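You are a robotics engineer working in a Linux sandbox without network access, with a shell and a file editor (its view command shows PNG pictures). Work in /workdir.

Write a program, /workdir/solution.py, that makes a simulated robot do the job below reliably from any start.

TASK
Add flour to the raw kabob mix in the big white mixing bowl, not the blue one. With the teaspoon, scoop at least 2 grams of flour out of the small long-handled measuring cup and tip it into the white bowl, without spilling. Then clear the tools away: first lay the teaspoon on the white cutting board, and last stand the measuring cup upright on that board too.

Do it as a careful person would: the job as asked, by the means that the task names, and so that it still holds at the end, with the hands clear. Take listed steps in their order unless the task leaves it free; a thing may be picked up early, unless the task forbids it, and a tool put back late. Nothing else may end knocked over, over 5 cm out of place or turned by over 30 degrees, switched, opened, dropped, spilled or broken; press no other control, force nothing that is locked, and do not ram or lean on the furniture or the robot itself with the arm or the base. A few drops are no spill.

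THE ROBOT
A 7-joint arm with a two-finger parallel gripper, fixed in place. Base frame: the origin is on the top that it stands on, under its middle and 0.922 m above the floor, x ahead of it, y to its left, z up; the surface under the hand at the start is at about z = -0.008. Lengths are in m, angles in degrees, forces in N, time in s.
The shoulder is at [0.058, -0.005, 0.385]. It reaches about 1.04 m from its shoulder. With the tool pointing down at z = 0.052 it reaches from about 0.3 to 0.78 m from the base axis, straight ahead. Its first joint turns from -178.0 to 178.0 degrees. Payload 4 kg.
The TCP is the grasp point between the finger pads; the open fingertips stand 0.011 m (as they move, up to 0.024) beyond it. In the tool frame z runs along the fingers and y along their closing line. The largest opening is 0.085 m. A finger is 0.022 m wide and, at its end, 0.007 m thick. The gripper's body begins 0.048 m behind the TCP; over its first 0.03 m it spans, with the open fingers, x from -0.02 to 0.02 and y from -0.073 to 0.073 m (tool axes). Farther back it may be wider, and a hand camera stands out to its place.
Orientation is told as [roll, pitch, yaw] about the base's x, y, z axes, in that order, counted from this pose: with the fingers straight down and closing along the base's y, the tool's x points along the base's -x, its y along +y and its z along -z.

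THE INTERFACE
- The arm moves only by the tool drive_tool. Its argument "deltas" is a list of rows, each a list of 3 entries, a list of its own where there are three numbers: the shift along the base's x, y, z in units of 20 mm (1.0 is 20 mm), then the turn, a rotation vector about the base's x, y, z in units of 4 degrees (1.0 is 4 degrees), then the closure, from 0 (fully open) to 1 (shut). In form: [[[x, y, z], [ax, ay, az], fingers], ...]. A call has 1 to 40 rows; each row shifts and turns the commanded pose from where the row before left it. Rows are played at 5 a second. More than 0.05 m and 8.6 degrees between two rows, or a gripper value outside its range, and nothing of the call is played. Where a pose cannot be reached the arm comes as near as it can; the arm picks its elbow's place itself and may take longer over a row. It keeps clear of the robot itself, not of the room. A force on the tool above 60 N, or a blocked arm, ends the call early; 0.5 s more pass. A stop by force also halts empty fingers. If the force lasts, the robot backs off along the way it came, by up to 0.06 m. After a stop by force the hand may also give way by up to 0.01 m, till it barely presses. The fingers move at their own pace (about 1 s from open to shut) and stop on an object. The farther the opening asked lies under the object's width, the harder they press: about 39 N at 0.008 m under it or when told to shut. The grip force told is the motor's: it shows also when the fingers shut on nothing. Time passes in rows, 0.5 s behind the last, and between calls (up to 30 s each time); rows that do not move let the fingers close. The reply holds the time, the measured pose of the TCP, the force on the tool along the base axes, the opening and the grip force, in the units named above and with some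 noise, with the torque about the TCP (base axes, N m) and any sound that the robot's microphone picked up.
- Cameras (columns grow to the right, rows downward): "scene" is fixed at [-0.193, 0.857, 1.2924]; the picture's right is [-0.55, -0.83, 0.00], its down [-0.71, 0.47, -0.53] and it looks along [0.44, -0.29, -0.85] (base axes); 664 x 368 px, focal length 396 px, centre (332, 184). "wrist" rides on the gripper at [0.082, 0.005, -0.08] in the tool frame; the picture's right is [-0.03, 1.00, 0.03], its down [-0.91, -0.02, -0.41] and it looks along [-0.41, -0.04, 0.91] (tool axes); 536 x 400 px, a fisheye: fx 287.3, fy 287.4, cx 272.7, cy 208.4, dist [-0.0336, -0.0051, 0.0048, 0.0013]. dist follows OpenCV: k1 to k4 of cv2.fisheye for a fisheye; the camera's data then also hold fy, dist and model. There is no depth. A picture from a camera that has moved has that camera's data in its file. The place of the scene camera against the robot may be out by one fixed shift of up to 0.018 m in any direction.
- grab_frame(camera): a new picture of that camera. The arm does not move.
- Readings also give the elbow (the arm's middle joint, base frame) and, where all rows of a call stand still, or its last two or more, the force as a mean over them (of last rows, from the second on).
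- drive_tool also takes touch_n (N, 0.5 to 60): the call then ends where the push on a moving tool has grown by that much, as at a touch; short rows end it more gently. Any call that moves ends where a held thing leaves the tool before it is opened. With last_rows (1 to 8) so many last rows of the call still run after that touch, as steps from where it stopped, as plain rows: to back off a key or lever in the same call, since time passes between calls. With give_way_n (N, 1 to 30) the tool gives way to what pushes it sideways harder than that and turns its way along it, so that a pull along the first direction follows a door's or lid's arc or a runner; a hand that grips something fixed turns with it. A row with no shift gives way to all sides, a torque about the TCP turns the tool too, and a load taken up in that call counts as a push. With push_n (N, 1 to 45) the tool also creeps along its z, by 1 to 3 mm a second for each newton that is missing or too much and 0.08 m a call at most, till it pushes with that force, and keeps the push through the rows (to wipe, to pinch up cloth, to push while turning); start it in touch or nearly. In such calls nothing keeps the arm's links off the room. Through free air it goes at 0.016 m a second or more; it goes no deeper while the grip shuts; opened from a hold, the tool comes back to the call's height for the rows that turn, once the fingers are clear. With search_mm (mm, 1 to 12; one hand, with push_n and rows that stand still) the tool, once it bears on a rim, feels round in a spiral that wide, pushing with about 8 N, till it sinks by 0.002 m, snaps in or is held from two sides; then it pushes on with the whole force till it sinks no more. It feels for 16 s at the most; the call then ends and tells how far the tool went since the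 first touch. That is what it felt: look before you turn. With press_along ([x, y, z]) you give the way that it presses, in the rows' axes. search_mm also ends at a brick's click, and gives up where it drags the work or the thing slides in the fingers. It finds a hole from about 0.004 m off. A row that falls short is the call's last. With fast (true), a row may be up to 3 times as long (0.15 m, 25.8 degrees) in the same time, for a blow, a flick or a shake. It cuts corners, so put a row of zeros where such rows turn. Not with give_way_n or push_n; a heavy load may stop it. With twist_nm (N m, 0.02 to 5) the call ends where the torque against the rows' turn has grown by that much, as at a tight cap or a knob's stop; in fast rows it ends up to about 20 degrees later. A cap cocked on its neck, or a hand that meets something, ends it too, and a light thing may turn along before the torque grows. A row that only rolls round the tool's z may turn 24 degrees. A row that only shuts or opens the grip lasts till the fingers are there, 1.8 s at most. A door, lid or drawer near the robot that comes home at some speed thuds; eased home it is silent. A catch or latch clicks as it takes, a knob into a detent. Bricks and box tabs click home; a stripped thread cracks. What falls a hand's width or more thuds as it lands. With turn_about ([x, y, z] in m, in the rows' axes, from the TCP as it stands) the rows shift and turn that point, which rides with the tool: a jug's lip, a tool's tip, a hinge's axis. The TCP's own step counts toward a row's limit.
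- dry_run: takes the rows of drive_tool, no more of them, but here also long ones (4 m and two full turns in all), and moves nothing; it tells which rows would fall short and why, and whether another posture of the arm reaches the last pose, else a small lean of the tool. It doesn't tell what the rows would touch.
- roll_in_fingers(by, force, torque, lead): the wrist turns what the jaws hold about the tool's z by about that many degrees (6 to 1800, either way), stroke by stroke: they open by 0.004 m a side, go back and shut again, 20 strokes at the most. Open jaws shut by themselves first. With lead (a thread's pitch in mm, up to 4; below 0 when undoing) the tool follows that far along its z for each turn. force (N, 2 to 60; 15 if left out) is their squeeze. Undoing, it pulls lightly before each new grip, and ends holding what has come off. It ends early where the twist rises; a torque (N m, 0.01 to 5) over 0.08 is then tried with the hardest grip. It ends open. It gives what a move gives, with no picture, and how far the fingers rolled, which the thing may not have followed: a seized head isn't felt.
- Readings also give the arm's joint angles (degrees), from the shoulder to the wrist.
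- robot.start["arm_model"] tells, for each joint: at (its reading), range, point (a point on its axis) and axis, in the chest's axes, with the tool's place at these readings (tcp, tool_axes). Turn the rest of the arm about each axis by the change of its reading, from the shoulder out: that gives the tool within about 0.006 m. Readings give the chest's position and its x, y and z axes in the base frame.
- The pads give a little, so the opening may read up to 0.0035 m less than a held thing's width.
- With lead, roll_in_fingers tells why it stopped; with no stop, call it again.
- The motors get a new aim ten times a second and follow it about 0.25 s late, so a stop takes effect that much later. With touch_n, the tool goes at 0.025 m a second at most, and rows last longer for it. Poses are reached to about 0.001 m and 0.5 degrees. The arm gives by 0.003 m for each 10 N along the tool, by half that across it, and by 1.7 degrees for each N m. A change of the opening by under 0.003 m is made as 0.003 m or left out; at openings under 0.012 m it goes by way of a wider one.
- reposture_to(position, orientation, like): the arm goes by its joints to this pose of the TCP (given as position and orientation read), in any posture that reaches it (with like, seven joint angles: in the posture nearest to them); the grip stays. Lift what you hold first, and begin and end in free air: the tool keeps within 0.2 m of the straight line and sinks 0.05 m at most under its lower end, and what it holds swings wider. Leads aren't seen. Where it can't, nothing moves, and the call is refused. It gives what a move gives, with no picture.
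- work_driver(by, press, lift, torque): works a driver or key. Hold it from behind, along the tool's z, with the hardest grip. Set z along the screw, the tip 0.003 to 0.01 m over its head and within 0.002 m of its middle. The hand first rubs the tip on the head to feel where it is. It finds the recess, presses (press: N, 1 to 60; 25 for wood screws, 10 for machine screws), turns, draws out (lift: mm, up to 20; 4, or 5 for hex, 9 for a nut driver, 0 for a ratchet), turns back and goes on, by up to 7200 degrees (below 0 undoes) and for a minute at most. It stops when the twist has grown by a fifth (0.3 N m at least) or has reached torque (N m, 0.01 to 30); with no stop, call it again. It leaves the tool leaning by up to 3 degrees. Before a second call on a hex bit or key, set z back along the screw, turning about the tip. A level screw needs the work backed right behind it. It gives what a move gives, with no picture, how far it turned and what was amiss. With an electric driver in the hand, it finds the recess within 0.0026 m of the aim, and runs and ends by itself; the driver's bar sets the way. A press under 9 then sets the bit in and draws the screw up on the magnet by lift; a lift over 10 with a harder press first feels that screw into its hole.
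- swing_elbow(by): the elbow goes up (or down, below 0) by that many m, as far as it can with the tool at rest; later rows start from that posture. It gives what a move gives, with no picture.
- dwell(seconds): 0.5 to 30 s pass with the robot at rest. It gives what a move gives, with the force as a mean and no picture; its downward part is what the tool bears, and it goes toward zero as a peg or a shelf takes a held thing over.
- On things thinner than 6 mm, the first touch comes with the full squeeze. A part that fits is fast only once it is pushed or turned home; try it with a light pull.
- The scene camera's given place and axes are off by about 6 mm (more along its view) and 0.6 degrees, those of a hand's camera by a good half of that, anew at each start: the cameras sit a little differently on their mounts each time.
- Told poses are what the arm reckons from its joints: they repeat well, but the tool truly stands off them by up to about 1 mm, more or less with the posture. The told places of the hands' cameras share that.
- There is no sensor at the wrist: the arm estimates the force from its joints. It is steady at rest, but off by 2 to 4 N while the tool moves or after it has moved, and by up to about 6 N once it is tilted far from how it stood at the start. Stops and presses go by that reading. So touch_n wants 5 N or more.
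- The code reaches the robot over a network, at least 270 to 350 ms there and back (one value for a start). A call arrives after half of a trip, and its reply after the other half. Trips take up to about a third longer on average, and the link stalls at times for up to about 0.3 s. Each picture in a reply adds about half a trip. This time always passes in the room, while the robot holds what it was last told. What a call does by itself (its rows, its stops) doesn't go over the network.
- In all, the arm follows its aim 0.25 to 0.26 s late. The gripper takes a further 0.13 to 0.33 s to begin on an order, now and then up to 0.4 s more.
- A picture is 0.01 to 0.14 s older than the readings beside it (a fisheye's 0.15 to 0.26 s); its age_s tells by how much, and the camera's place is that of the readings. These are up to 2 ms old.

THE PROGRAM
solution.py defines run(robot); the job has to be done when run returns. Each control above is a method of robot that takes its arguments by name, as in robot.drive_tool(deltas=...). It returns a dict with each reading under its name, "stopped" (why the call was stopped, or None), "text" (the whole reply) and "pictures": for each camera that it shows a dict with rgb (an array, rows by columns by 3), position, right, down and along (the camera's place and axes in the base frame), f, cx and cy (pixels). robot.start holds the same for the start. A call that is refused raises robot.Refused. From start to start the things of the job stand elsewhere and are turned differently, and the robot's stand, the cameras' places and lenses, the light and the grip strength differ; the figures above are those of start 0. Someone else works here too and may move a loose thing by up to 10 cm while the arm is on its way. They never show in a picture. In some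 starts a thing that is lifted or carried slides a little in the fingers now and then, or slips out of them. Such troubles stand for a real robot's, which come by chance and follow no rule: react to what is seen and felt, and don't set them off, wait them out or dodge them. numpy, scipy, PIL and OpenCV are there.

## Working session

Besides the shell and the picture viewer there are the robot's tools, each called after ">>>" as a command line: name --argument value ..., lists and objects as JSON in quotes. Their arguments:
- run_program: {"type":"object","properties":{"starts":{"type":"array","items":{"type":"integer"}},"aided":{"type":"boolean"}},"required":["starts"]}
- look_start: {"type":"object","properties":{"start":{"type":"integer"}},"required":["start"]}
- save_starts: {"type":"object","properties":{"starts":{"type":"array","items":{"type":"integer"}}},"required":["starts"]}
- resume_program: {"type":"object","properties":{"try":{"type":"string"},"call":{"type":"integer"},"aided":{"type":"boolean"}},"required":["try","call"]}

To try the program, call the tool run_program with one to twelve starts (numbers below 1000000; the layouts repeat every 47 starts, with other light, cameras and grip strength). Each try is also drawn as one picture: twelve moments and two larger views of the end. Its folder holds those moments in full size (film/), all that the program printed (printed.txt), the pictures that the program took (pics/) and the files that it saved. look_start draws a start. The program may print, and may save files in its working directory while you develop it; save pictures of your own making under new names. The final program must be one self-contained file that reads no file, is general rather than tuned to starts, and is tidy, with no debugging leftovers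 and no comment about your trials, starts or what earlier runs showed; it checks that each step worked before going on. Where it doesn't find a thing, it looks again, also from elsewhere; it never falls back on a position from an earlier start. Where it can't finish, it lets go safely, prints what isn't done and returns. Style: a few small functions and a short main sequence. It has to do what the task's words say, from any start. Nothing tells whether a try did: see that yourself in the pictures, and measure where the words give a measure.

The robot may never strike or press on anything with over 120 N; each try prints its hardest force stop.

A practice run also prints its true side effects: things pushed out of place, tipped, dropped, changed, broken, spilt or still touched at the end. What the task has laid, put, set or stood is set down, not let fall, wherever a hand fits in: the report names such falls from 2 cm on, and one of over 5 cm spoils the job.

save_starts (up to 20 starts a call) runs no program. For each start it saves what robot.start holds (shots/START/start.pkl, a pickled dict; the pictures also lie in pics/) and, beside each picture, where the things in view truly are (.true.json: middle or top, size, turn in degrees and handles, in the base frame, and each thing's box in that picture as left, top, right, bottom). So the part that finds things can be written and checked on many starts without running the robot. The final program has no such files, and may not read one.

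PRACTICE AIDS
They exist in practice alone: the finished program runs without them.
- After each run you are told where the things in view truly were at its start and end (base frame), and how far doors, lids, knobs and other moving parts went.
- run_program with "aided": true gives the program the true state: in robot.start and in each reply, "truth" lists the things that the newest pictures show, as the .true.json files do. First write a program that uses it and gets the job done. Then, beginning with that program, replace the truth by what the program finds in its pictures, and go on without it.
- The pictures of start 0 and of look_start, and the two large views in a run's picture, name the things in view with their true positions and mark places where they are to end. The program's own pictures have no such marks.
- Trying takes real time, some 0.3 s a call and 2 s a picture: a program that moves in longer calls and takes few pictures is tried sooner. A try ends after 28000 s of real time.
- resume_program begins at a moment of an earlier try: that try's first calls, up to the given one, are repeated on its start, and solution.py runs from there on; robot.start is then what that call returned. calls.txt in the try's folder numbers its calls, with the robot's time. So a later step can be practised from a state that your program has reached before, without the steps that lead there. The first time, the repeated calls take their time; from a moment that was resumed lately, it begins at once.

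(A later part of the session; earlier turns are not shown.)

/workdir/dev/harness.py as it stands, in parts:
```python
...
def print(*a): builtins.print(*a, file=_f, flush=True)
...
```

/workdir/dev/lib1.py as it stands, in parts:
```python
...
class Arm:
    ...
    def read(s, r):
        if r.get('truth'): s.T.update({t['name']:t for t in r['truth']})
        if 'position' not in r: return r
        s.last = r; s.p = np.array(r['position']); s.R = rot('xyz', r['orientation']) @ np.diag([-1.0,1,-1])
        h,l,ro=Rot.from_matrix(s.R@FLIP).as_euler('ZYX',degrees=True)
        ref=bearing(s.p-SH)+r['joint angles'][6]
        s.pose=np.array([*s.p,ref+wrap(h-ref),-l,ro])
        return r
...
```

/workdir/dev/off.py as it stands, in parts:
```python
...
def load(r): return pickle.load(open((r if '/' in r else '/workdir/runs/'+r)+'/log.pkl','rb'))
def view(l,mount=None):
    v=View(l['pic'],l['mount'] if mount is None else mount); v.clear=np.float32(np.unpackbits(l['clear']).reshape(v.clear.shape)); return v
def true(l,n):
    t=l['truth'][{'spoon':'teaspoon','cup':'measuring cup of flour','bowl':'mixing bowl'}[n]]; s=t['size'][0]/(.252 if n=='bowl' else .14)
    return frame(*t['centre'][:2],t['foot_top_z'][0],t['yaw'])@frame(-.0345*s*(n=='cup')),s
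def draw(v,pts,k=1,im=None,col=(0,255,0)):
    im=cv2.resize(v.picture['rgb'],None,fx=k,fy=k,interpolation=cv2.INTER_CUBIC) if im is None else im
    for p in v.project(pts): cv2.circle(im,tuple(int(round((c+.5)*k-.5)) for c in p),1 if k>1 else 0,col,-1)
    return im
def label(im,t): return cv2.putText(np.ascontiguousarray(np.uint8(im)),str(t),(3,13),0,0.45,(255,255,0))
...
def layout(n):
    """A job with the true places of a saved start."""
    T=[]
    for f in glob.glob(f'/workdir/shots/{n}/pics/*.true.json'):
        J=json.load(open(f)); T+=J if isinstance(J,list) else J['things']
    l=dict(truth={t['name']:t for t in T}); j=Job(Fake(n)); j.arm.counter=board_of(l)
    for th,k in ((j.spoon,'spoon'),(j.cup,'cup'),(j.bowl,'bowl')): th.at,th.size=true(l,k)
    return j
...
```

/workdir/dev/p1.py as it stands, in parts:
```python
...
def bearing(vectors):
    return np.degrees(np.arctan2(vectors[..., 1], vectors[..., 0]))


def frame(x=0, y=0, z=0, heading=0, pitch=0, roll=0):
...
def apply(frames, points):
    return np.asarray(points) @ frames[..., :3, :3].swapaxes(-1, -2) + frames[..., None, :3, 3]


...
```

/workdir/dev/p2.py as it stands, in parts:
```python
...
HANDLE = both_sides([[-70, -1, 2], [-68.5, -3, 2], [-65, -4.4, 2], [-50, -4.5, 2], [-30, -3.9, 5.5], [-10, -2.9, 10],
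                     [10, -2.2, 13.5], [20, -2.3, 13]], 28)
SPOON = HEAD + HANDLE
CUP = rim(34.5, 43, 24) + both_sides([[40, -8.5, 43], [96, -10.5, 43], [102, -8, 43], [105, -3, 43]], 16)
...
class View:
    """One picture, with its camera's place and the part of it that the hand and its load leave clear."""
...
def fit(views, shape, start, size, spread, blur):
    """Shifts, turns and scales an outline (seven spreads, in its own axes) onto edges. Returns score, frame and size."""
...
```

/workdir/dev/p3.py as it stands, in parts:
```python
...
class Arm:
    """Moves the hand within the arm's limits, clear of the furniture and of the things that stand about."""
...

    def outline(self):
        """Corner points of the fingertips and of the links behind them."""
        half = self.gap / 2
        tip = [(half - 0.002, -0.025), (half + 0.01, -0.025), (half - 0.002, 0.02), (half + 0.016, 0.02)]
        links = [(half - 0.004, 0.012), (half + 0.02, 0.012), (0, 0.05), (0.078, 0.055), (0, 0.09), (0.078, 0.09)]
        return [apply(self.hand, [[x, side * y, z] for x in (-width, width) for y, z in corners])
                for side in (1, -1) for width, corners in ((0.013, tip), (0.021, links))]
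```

```bash
cd /workdir/dev && cat > t18.py <<'E'
from off import *
ims=[]
for r,i in (('021_start12',19),('021_start12',20),('021_start16',35),('021_start16',36),('021_start19',56),('021_start21',27),('021_start19',10),('021_start17',9),('021_start19',9)):
    l=load(r)[i]; v=view(l)
    n='teaspoon' if 'spoon' in l['tag'] else 'measuring cup'
    at,size=l['est'][n]
    im=draw(v,apply(at,np.concatenate(SPOON if n=='teaspoon' else CUP)*size))
    im=np.uint8(im*(0.55+0.45*v.clear[...,None]))
    ims.append(label(im,'%s %d %s'%(r,i,l['tag'])))
cv2.imwrite('m.png',np.vstack([np.hstack(ims[i:i+3]) for i in range(0,9,3)])[...,::-1])
E
python3 t18.py
```

```text
(no output)
```

View /workdir/dev/m.png

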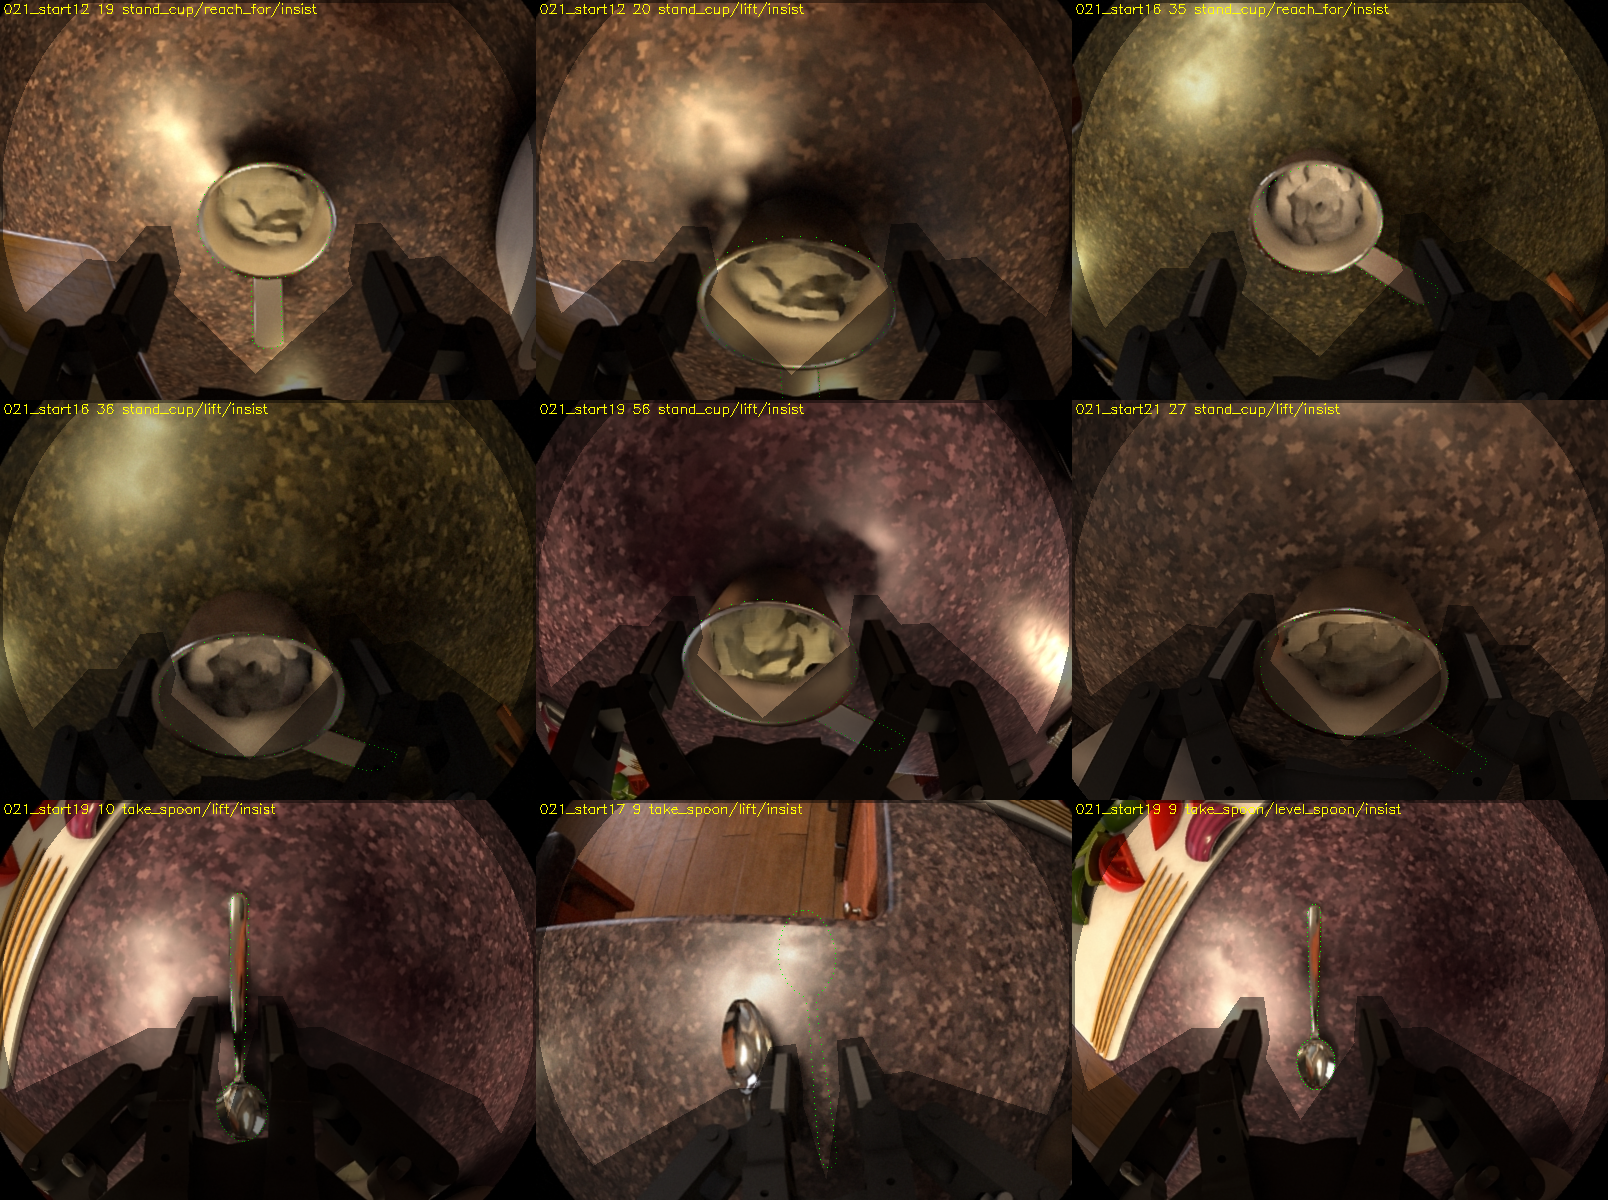

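```bash
cd /workdir/dev && cat > t19.py <<'E'
from off import *
def outline(hand,gap):
    half=gap/2
    tip = [(half - 0.002, -0.025), (half + 0.01, -0.025), (half - 0.002, 0.03), (half + 0.016, 0.03)]
    links = [(half - 0.001, 0.022), (half + 0.028, 0.022), (0.004, 0.075), (0.078, 0.06), (0.078, 0.09)]
    palm = [(0,0.07),(0.04,0.07),(0,0.09),(0.04,0.09)]
    return [apply(hand, [[x, side * y, z] for x in (-width, width) for y, z in corners])
                for side in (1, -1) for width, corners in ((0.013, tip), (0.021, links), (0.03,palm))]
ims=[]
sel=[]
for r in ('021_start12','021_start48','021_start7'):
    L=load(r)
    for pat in ('see_board','lay_spoon/put_down','stand_cup/put_down'):
        i=[k for k,l in enumerate(L) if pat in l['tag']][0]; sel.append((r,i))
sel[5]=('021_start19',10); sel[8]=('021_start19',56)
for r,i in sel:
    l=load(r)[i]; v=View(l['pic'],l['mount'],outline(l['hand'],l['gap']))
    im=np.uint8(255*(l['pic']['rgb']/255)**0.55)
    im[cv2.morphologyEx(v.clear,cv2.MORPH_GRADIENT,np.ones((2,2)))>0]=(0,255,0)
    ims.append(label(im,'%s %d %s %.3f'%(r,i,l['tag'],l['gap'])))
cv2.imwrite('m.png',np.vstack([np.hstack(ims[i:i+3]) for i in range(0,9,3)])[...,::-1])
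E
python3 t19.py
```

```text
(no output)
```

View /workdir/dev/m.png

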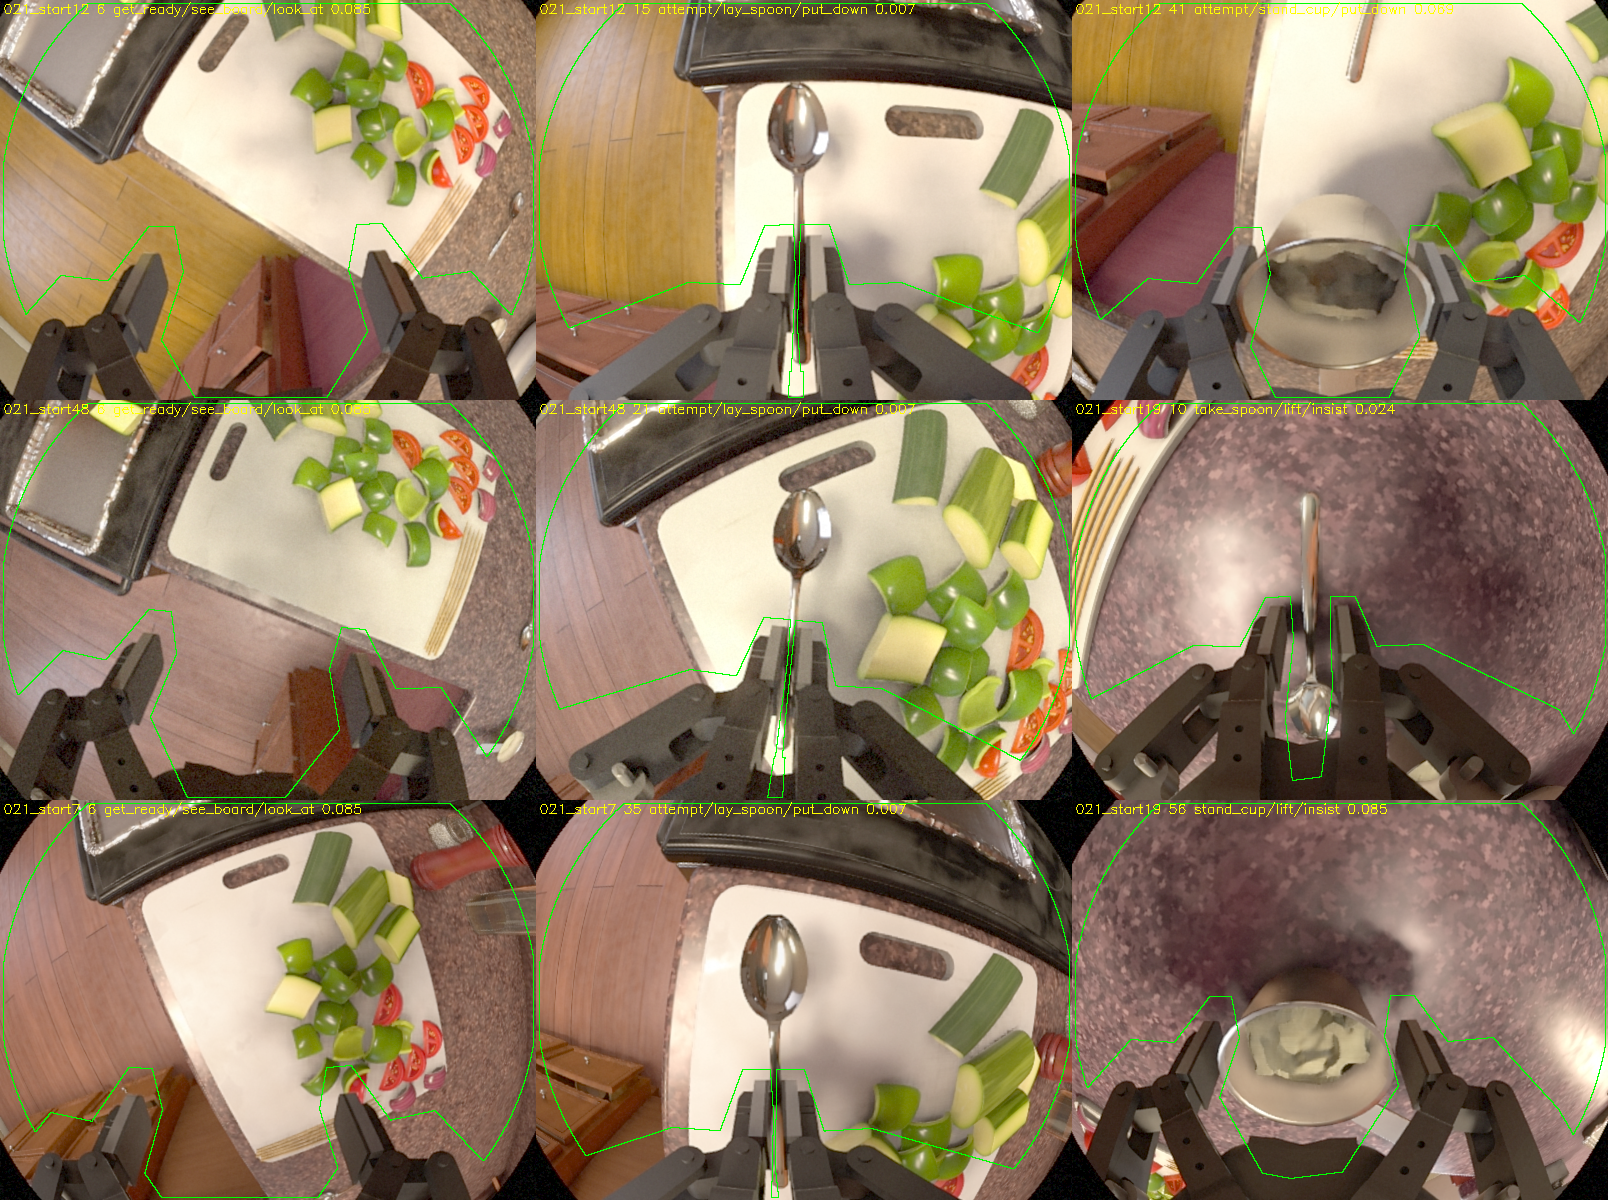

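```bash
cd /workdir/dev && python3 - <<'E'
s=open('p3.py').read()
a=s.index('    def outline(self):')
s=s[:a]+'''    def outline(self):
        """Corner points of the fingertips, of the links behind them and of the palm."""
        half = self.gap / 2
        tip = [(half, -0.025), (half + 0.01, -0.025), (half, 0.03), (half + 0.016, 0.03)]
        links = [(half + 0.004, 0.018), (half + 0.028, 0.018), (0.008, 0.075), (0.078, 0.06), (0.078, 0.09)]
        palm = list(product((0, 0.04), (0.056, 0.09)))
        return [apply(self.hand, [[x, side * y, z] for x in (-width, width) for y, z in corners])
                for side in (1, -1) for width, corners in ((0.013, tip), (0.02, links), (0.03, palm))]


'''
open('p3.py','w').write(s)
s=open('off.py').read()
s+='''
class _A:
    def __init__(s,l): s.hand,s.gap=l['hand'],l['gap']
def view2(l): return View(l['pic'],l['mount'],Arm.outline(_A(l)))
'''
open('off.py','w').write(s)
s=open('t19.py').read().replace("View(l['pic'],l['mount'],outline(l['hand'],l['gap']))","view2(l)")
open('t19.py','w').write(s)
E
python3 t19.py; cat > t20.py <<'E'
from off import *
from multiprocessing import Pool
def one(r):
    out=[]
    try: L=load(r)
    except Exception: return out
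    n=0
    for i,l in enumerate(L):
        t=l['tag']
        if t.endswith('stand_cup/lift/insist') and n<1:
            n+=1
            v=view2(l); at,size=l['est']['measuring cup']; S=[np.concatenate(CUP[side::2]) for side in (0, 1)]
            a=fit([v],CUP[:2],at,size,[.004,.004,0,0,0,0,0],1); b=fit([v],S,at,size,[.004,.004,0,3,0,0,0],1)
            c=max(fit([v],S,at@frame(.03*np.cos(k),.03*np.sin(k)),size,[.004,.004,0,3,0,0,0],1)[0] for k in (0,2,4))
            out.append('CUP %s %d rim %.2f full %.2f off %.2f %s'%(r[-11:],i,a[0],b[0],c,((inv(at)@b[1])[:2,3]*1000).round(1)))
        if t.endswith('take_spoon/lift/insist'):
            v=view2(l); at,size=l['est']['teaspoon']; sp=[0.003, 0.003, 0, 2, 0, 10, 0.015]
            if abs(at[2,0])>.1: continue
            rev=(inv(at)@l['hand'])[0,0]<0
            f=lambda S,F:fit([v],S,F,size,sp,1)[0]
            out.append('SPOON %s %d rev %d four %.2f/%.2f handle %.2f/%.2f'%(r[-11:],i,rev,f(SPOON,at),max(f(SPOON,at@frame(heading=h)) for h in (-25,25)),f(HANDLE,at),max(f(HANDLE,at@frame(heading=h)) for h in (-25,25))))
    return out
cv2.setNumThreads(1)
with Pool(2) as p: print('\n'.join(sorted(sum(p.map(one,sorted(glob.glob('/workdir/runs/018*')+glob.glob('/workdir/runs/021*')+glob.glob('/workdir/runs/017*')),1),[]))))
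E
OMP_NUM_THREADS=1 python3 t20.py
```

```text
CUP /018_start3 23 rim 0.49 full 0.49 off 0.20 [-0.1  0. ]
CUP /018_start8 46 rim 0.49 full 0.45 off 0.13 [ 0.4 -1.2]
CUP /018_start9 23 rim 0.49 full 0.51 off 0.17 [ 2.5 -1.1]
CUP /021_start7 40 rim 0.50 full 0.43 off 0.22 [ 0.4 -2.2]
CUP 018_start15 23 rim 0.50 full 0.47 off 0.15 [-2.7  0.9]
CUP 018_start60 37 rim 0.38 full 0.33 off 0.16 [2.4 0.9]
CUP 021_start12 20 rim 0.44 full 0.39 off 0.10 [1.5 1.9]
CUP 021_start16 36 rim 0.46 full 0.49 off 0.15 [-2.4 -0.9]
CUP 021_start17 34 rim 0.48 full 0.49 off 0.12 [0.8 2.5]
CUP 021_start19 56 rim 0.43 full 0.30 off 0.15 [1.9 0.7]
CUP 021_start21 27 rim 0.51 full 0.47 off 0.13 [-0.1 -0.3]
CUP 021_start48 26 rim 0.49 full 0.41 off 0.11 [0.6 1.8]
SPOON /018_start3 9 rev 0 four 0.35/0.06 handle 0.33/0.11
SPOON /018_start8 14 rev 0 four 0.30/0.06 handle 0.33/0.13
SPOON /018_start8 22 rev 0 four 0.32/0.06 handle 0.36/0.08
SPOON /018_start8 29 rev 0 four 0.32/0.08 handle 0.47/0.09
SPOON /018_start8 36 rev 0 four 0.29/0.08 handle 0.35/0.10
SPOON /018_start8 9 rev 0 four 0.35/0.04 handle 0.37/0.09
SPOON /018_start9 9 rev 0 four 0.32/0.10 handle 0.35/0.17
SPOON /021_start7 12 rev 0 four 0.04/0.06 handle 0.05/0.07
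SPOON /021_start7 18 rev 0 four 0.29/0.08 handle 0.34/0.10
SPOON /021_start7 9 rev 1 four 0.26/0.06 handle 0.38/0.11
SPOON 018_start15 9 rev 0 four 0.43/0.05 handle 0.44/0.14
SPOON 018_start60 15 rev 0 four 0.37/0.09 handle 0.43/0.11
SPOON 018_start60 20 rev 0 four 0.47/0.09 handle 0.49/0.13
SPOON 018_start60 23 rev 0 four 0.36/0.06 handle 0.36/0.08
SPOON 021_start12 10 rev 0 four 0.36/0.07 handle 0.36/0.09
SPOON 021_start16 15 rev 0 four 0.36/0.07 handle 0.42/0.11
SPOON 021_start16 26 rev 0 four 0.26/0.10 handle 0.35/0.13
SPOON 021_start16 9 rev 0 four 0.37/0.06 handle 0.42/0.09
SPOON 021_start17 14 rev 1 four 0.35/0.08 handle 0.37/0.09
SPOON 021_start17 18 rev 0 four 0.29/0.07 handle 0.38/0.15
SPOON 021_start17 28 rev 0 four 0.38/0.03 handle 0.32/0.14
SPOON 021_start17 9 rev 0 four 0.07/0.09 handle 0.07/0.14
SPOON 021_start19 10 rev 1 four 0.36/0.07 handle 0.34/0.09
SPOON 021_start19 15 rev 1 four 0.32/0.09 handle 0.34/0.09
SPOON 021_start19 20 rev 1 four 0.36/0.09 handle 0.34/0.08
SPOON 021_start19 25 rev 1 four 0.34/0.06 handle 0.33/0.05
SPOON 021_start19 30 rev 1 four 0.35/0.08 handle 0.34/0.09
SPOON 021_start19 35 rev 1 four 0.33/0.08 handle 0.34/0.09
SPOON 021_start19 38 rev 0 four 0.39/0.07 handle 0.38/0.14
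SPOON 021_start21 10 rev 1 four 0.32/0.10 handle 0.37/0.08
SPOON 021_start21 13 rev 0 four 0.37/0.09 handle 0.39/0.15
SPOON 021_start27 10 rev 0 four 0.43/0.09 handle 0.46/0.13
SPOON 021_start27 16 rev 1 four 0.38/0.06 handle 0.45/0.09
SPOON 021_start27 19 rev 0 four 0.17/0.14 handle 0.30/0.18
SPOON 021_start27 25 rev 0 four 0.31/0.09 handle 0.32/0.10
SPOON 021_start27 33 rev 0 four 0.23/0.11 handle 0.29/0.11
SPOON 021_start48 12 rev 0 four 0.34/0.08 handle 0.30/0.08
SPOON 021_start48 9 rev 1 four 0.28/0.06 handle 0.43/0.09
```

View /workdir/dev/m.png

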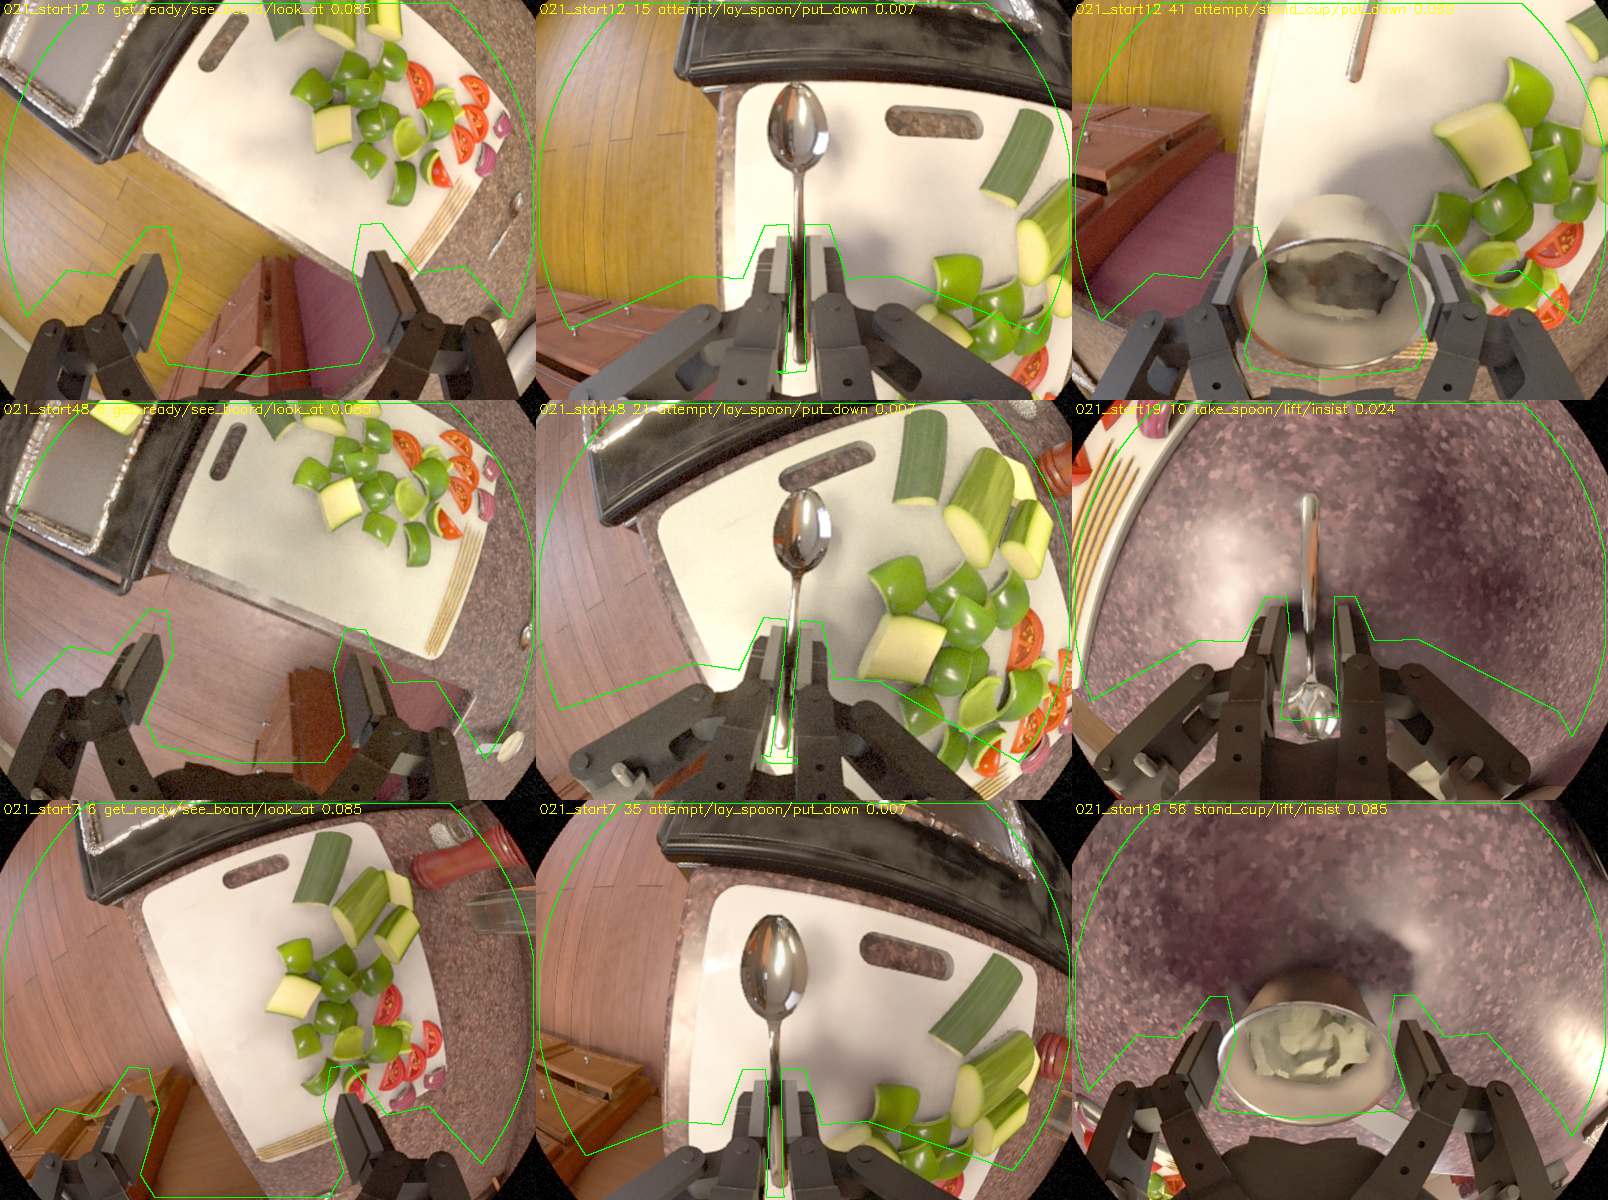

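```bash
cd /workdir/dev && sed -i 's/palm = list(product((0, 0.04), (0.056, 0.09)))/palm = list(product((0, 0.04), (0.06, 0.09)))/' p3.py && cat > t21.py <<'E'
from off import *
from multiprocessing import Pool
def one(r):
    out=[]
    try: L=load(r)
    except Exception: return out
    for i,l in enumerate(L[:60]):
        t=l['tag']; st=l['stack']
        if not (t.endswith('insist') or (t.endswith('put_down') and not l['held'])): continue
        v=view2(l)
        if 'stand_cup' in st or 'scoop' in st:
            at,size=l['est']['measuring cup']; S=[np.concatenate(CUP[side::2]) for side in (0, 1)]
            out.append(('cup '+t,fit([v],S,at,size,[.004,.004,0,3,0,0,0],1)[0],r[-11:],i))
        else:
            at,size=l['est']['teaspoon']
            if abs(at[2,0])>.1: continue
            out.append(('spoon '+t,fit([v],SPOON,at,size,[0.003, 0.003, 0, 2, 0, 10, 0.015],1)[0],r[-11:],i))
    return out
cv2.setNumThreads(1)
with Pool(2) as p: R=sum(p.map(one,sorted(glob.glob('/workdir/runs/018*')+glob.glob('/workdir/runs/021*')),1),[])
for k in sorted({r[0] for r in R}):
    Q=sorted(r[1:] for r in R if r[0]==k)
    print(k,len(Q),'median %.2f'%Q[len(Q)//2][0],[('%.2f'%q[0],q[1],q[2]) for q in Q[:3]])
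E
OMP_NUM_THREADS=1 python3 t21.py
```

```text
cup add_flour/scoop/insist 28 median 0.44 [('0.32', '021_start27', 35), ('0.32', '/018_start8', 24), ('0.33', '/018_start8', 38)]
cup attempt/stand_cup/put_down 10 median 0.45 [('0.37', '021_start17', 36), ('0.40', '021_start48', 28), ('0.41', '018_start60', 39)]
cup stand_cup/lift/insist 23 median 0.44 [('0.32', '021_start12', 35), ('0.34', '021_start12', 20), ('0.37', '021_start12', 30)]
cup stand_cup/reach_for/insist 23 median 0.48 [('0.37', '/018_start3', 22), ('0.41', '021_start48', 25), ('0.44', '/021_start7', 39)]
spoon add_flour/turn_spoon/put_down 11 median 0.30 [('0.10', '/018_start8', 30), ('0.10', '021_start16', 21), ('0.27', '021_start27', 17)]
spoon attempt/lay_spoon/put_down 12 median 0.48 [('0.21', '018_start15', 19), ('0.45', '021_start48', 22), ('0.47', '/018_start3', 19)]
spoon take_spoon/level_spoon/insist 11 median 0.32 [('0.27', '021_start27', 24), ('0.28', '021_start27', 32), ('0.30', '021_start17', 17)]
spoon take_spoon/lift/insist 38 median 0.35 [('0.04', '/021_start7', 12), ('0.07', '021_start17', 9), ('0.17', '021_start27', 19)]
spoon take_spoon/reach_for/insist 39 median 0.34 [('0.19', '/018_start8', 21), ('0.22', '021_start16', 25), ('0.22', '021_start27', 18)]
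```

View /workdir/runs/021_start27/film.png

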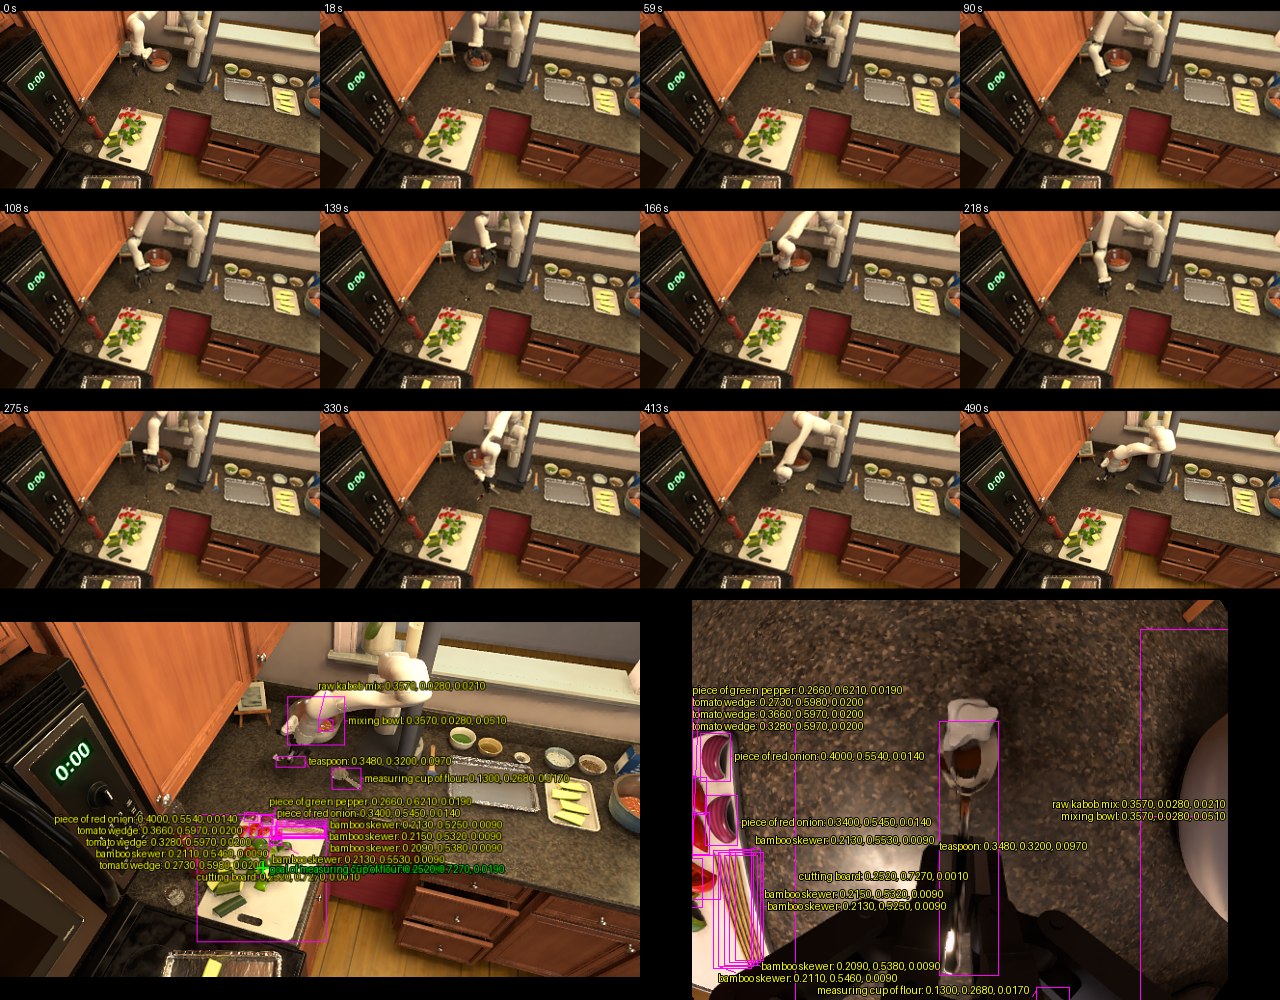

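```bash
cd /workdir/dev && grep -n -e "^#[89] " -e "^#3[0-9]" -e best -e STOPPED -e REFUSED -e hold ../runs/021_start27/dbg.txt | cut -c1-230 | sed -n '1,12p;28,60p'; cat > t22.py <<'E'
from off import *
j=layout(27); a=j.arm; M=j.robot.start['arm_model']; C=np.array(j.robot.start['chest position'])
def fk(q):
    T=np.eye(4); P=[]
    for at,p,ax,qq in zip(M['at'],M['point'],M['axis'],q):
        P.append(apply(T,[p])[0]); R=np.eye(4); R[:3,:3]=Rotation.from_rotvec(np.array(ax)*(qq-at),degrees=True).as_matrix(); R[:3,3]=p-R[:3,:3]@p; T=T@R
    P.append(apply(T,[M['tcp']])[0]); return np.array(P)+C
if __name__=='__main__':
    for q in ([33.4, 58.3, -4.5, 101.0, -39.5, 32.5, 147.9],[33.9, 53.8, -4.1, 103.6, -37.4, 35.4, 144.7],[38.8, 51.2, -3.4, 103.4, -38.9, 35.8, 142.3]):
        print(apply(inv(a.counter),fk(q)[[1,3,5,7]]))
    for t in (j.spoon,j.cup,j.bowl): print(t.name,(inv(a.counter)@t.at)[:3,3],bearing((inv(a.counter)@t.at)[:,0]))
    for f in glob.glob('/workdir/shots/27/pics/*scene.true.json'):
        J=json.load(open(f))
        for t in (J if isinstance(J,list) else J['things']):
            c=apply(inv(a.counter),[t['centre']])[0] if 'centre' in t else None
            if c is not None and max(t['size'])>.15: print(t['name'],c,t['size'],t.get('yaw',0)-bearing(a.counter[:,0]).round())
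E
python3 t22.py
```

```text
3:    REFUSED reposture_to it found no way there; nothing moved
15:    best take_spoon room 14 [[-43.0, 37.0, 145.0], [-50.0, 32.0, 153.0]]
16:#8 take_spoon/reach_for/insist 86.8 [ 39  52  -3 103 -39  36 142] 0.0853
19:    STOPPED drive_tool stopped in row 2: the arm was blocked; the commanded pose is now the measured one [33.4, 58.3, -4.5, 101.0, -39.5, 32.5, 147.9]
21:    STOPPED drive_tool stopped in row 3: the arm was blocked; the commanded pose is now the measured one [33.7, 56.6, -4.3, 102.0, -38.8, 33.5, 146.7]
23:    STOPPED drive_tool stopped in row 4: the arm was blocked; the commanded pose is now the measured one [34.1, 54.5, -4.1, 103.0, -37.7, 35.2, 144.9]
25:    STOPPED drive_tool stopped in row 3: the arm was blocked; the commanded pose is now the measured one [33.9, 53.8, -4.1, 103.6, -37.4, 35.4, 144.7]
27:    best take_spoon room 17 [[-44.0, 36.0, 145.0], [-52.0, 31.0, 154.0]]
28:#9 take_spoon/reach_for/insist 115.8 [ 38  51  -4 104 -40  35 142] 0.0853
33:    STOPPED drive_tool stopped in row 8: the held thing left the tool; the commanded pose is now the measured one [38.8, 51.2, -3.4, 103.4, -38.9, 35.8, 142.3]
36:    REFUSED reposture_to it found no way there; nothing moved
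37:    REFUSED reposture_to it found no way there; nothing moved
94:    best take_spoon room 17 [[37.0, 52.0, -145.0], [40.0, 48.0, -150.0]]
95:#31 take_spoon/reach_for/insist 413.3 [  68   57    4   94   34   50 -142] 0.0848
98:#32 take_spoon/level_spoon/insist 423.3 [  69   56    5   95   34   48 -142] 0.05
101:#33 take_spoon/lift/insist 431.7 [  69   64    6   93   35   44 -145] 0.0239
103:    best scoop room 4 [[54.0, 31.0, 19.0], [-74.0, 33.0, -164.0]]
104:    REFUSED reposture_to it found no way there; nothing moved
105:    REFUSED reposture_to it found no way there; nothing moved
106:    REFUSED reposture_to it found no way there; nothing moved
107:#34 attempt/add_flour/scoop 454.7 [ 82  35  -8 136  60  34  14] 0.0069
108:    hold [0.33] [ 3.5 -0.6  1.7] [0.1 0.3 0.1] None None
109:#35 add_flour/scoop/insist 454.7 [ 82  35  -8 136  60  34  14] 0.0069
111:    STOPPED drive_tool stopped in row 6: the arm was blocked (upper arm on something outside); the commanded pose is now the measured one [10.1, 53.6, -23.8, 136.6, 119.5, -5.8, -5.6]
113:    best scoop room 4 [[36.0, 36.0, 19.0], [-67.0, 34.0, -170.0]]
114:    REFUSED reposture_to it found no way there; nothing moved
115:    REFUSED reposture_to it found no way there; nothing moved
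116:    REFUSED reposture_to it found no way there; nothing moved
117:    REFUSED reposture_to it found no way there; nothing moved
120:    best scoop room 4 [[36.0, 36.0, 19.0], [-67.0, 34.0, -170.0]]
123:    best scoop room 4 [[36.0, 36.0, 19.0], [-67.0, 34.0, -170.0]]
[[ 0.708 -0.264  0.39 ]
 [ 0.543  0.053  0.611]
 [ 0.465  0.137  0.319]
 [ 0.37   0.051  0.037]]
[[ 0.708 -0.264  0.39 ]
 [ 0.549  0.036  0.639]
 [ 0.468  0.128  0.35 ]
 [ 0.377  0.036  0.069]]
[[ 0.708 -0.264  0.39 ]
 [ 0.53   0.012  0.654]
 [ 0.437  0.111  0.371]
 [ 0.343  0.023  0.089]]
teaspoon [0.332 0.007 0.   ] -129.00000000000003
measuring cup [ 0.46 -0.14  0.  ] -119.0
white bowl [0.706 0.031 0.   ] 96.00000000000001
mixing bowl [0.706 0.031 0.056] [0.245, 0.245, 0.112] 96.0
cutting board [-0.     0.     0.006] [0.414, 0.315, 0.011] 0.0
bamboo skewer [ 0.197 -0.06   0.014] [0.192, 0.004, 0.004] 88.0
bamboo skewer [ 0.19  -0.057  0.014] [0.192, 0.004, 0.004] 89.0
bamboo skewer [ 0.183 -0.063  0.014] [0.192, 0.004, 0.004] 90.0
bamboo skewer [ 0.176 -0.06   0.014] [0.192, 0.004, 0.004] 91.0
bamboo skewer [ 0.169 -0.057  0.014] [0.192, 0.004, 0.004] 92.0
```

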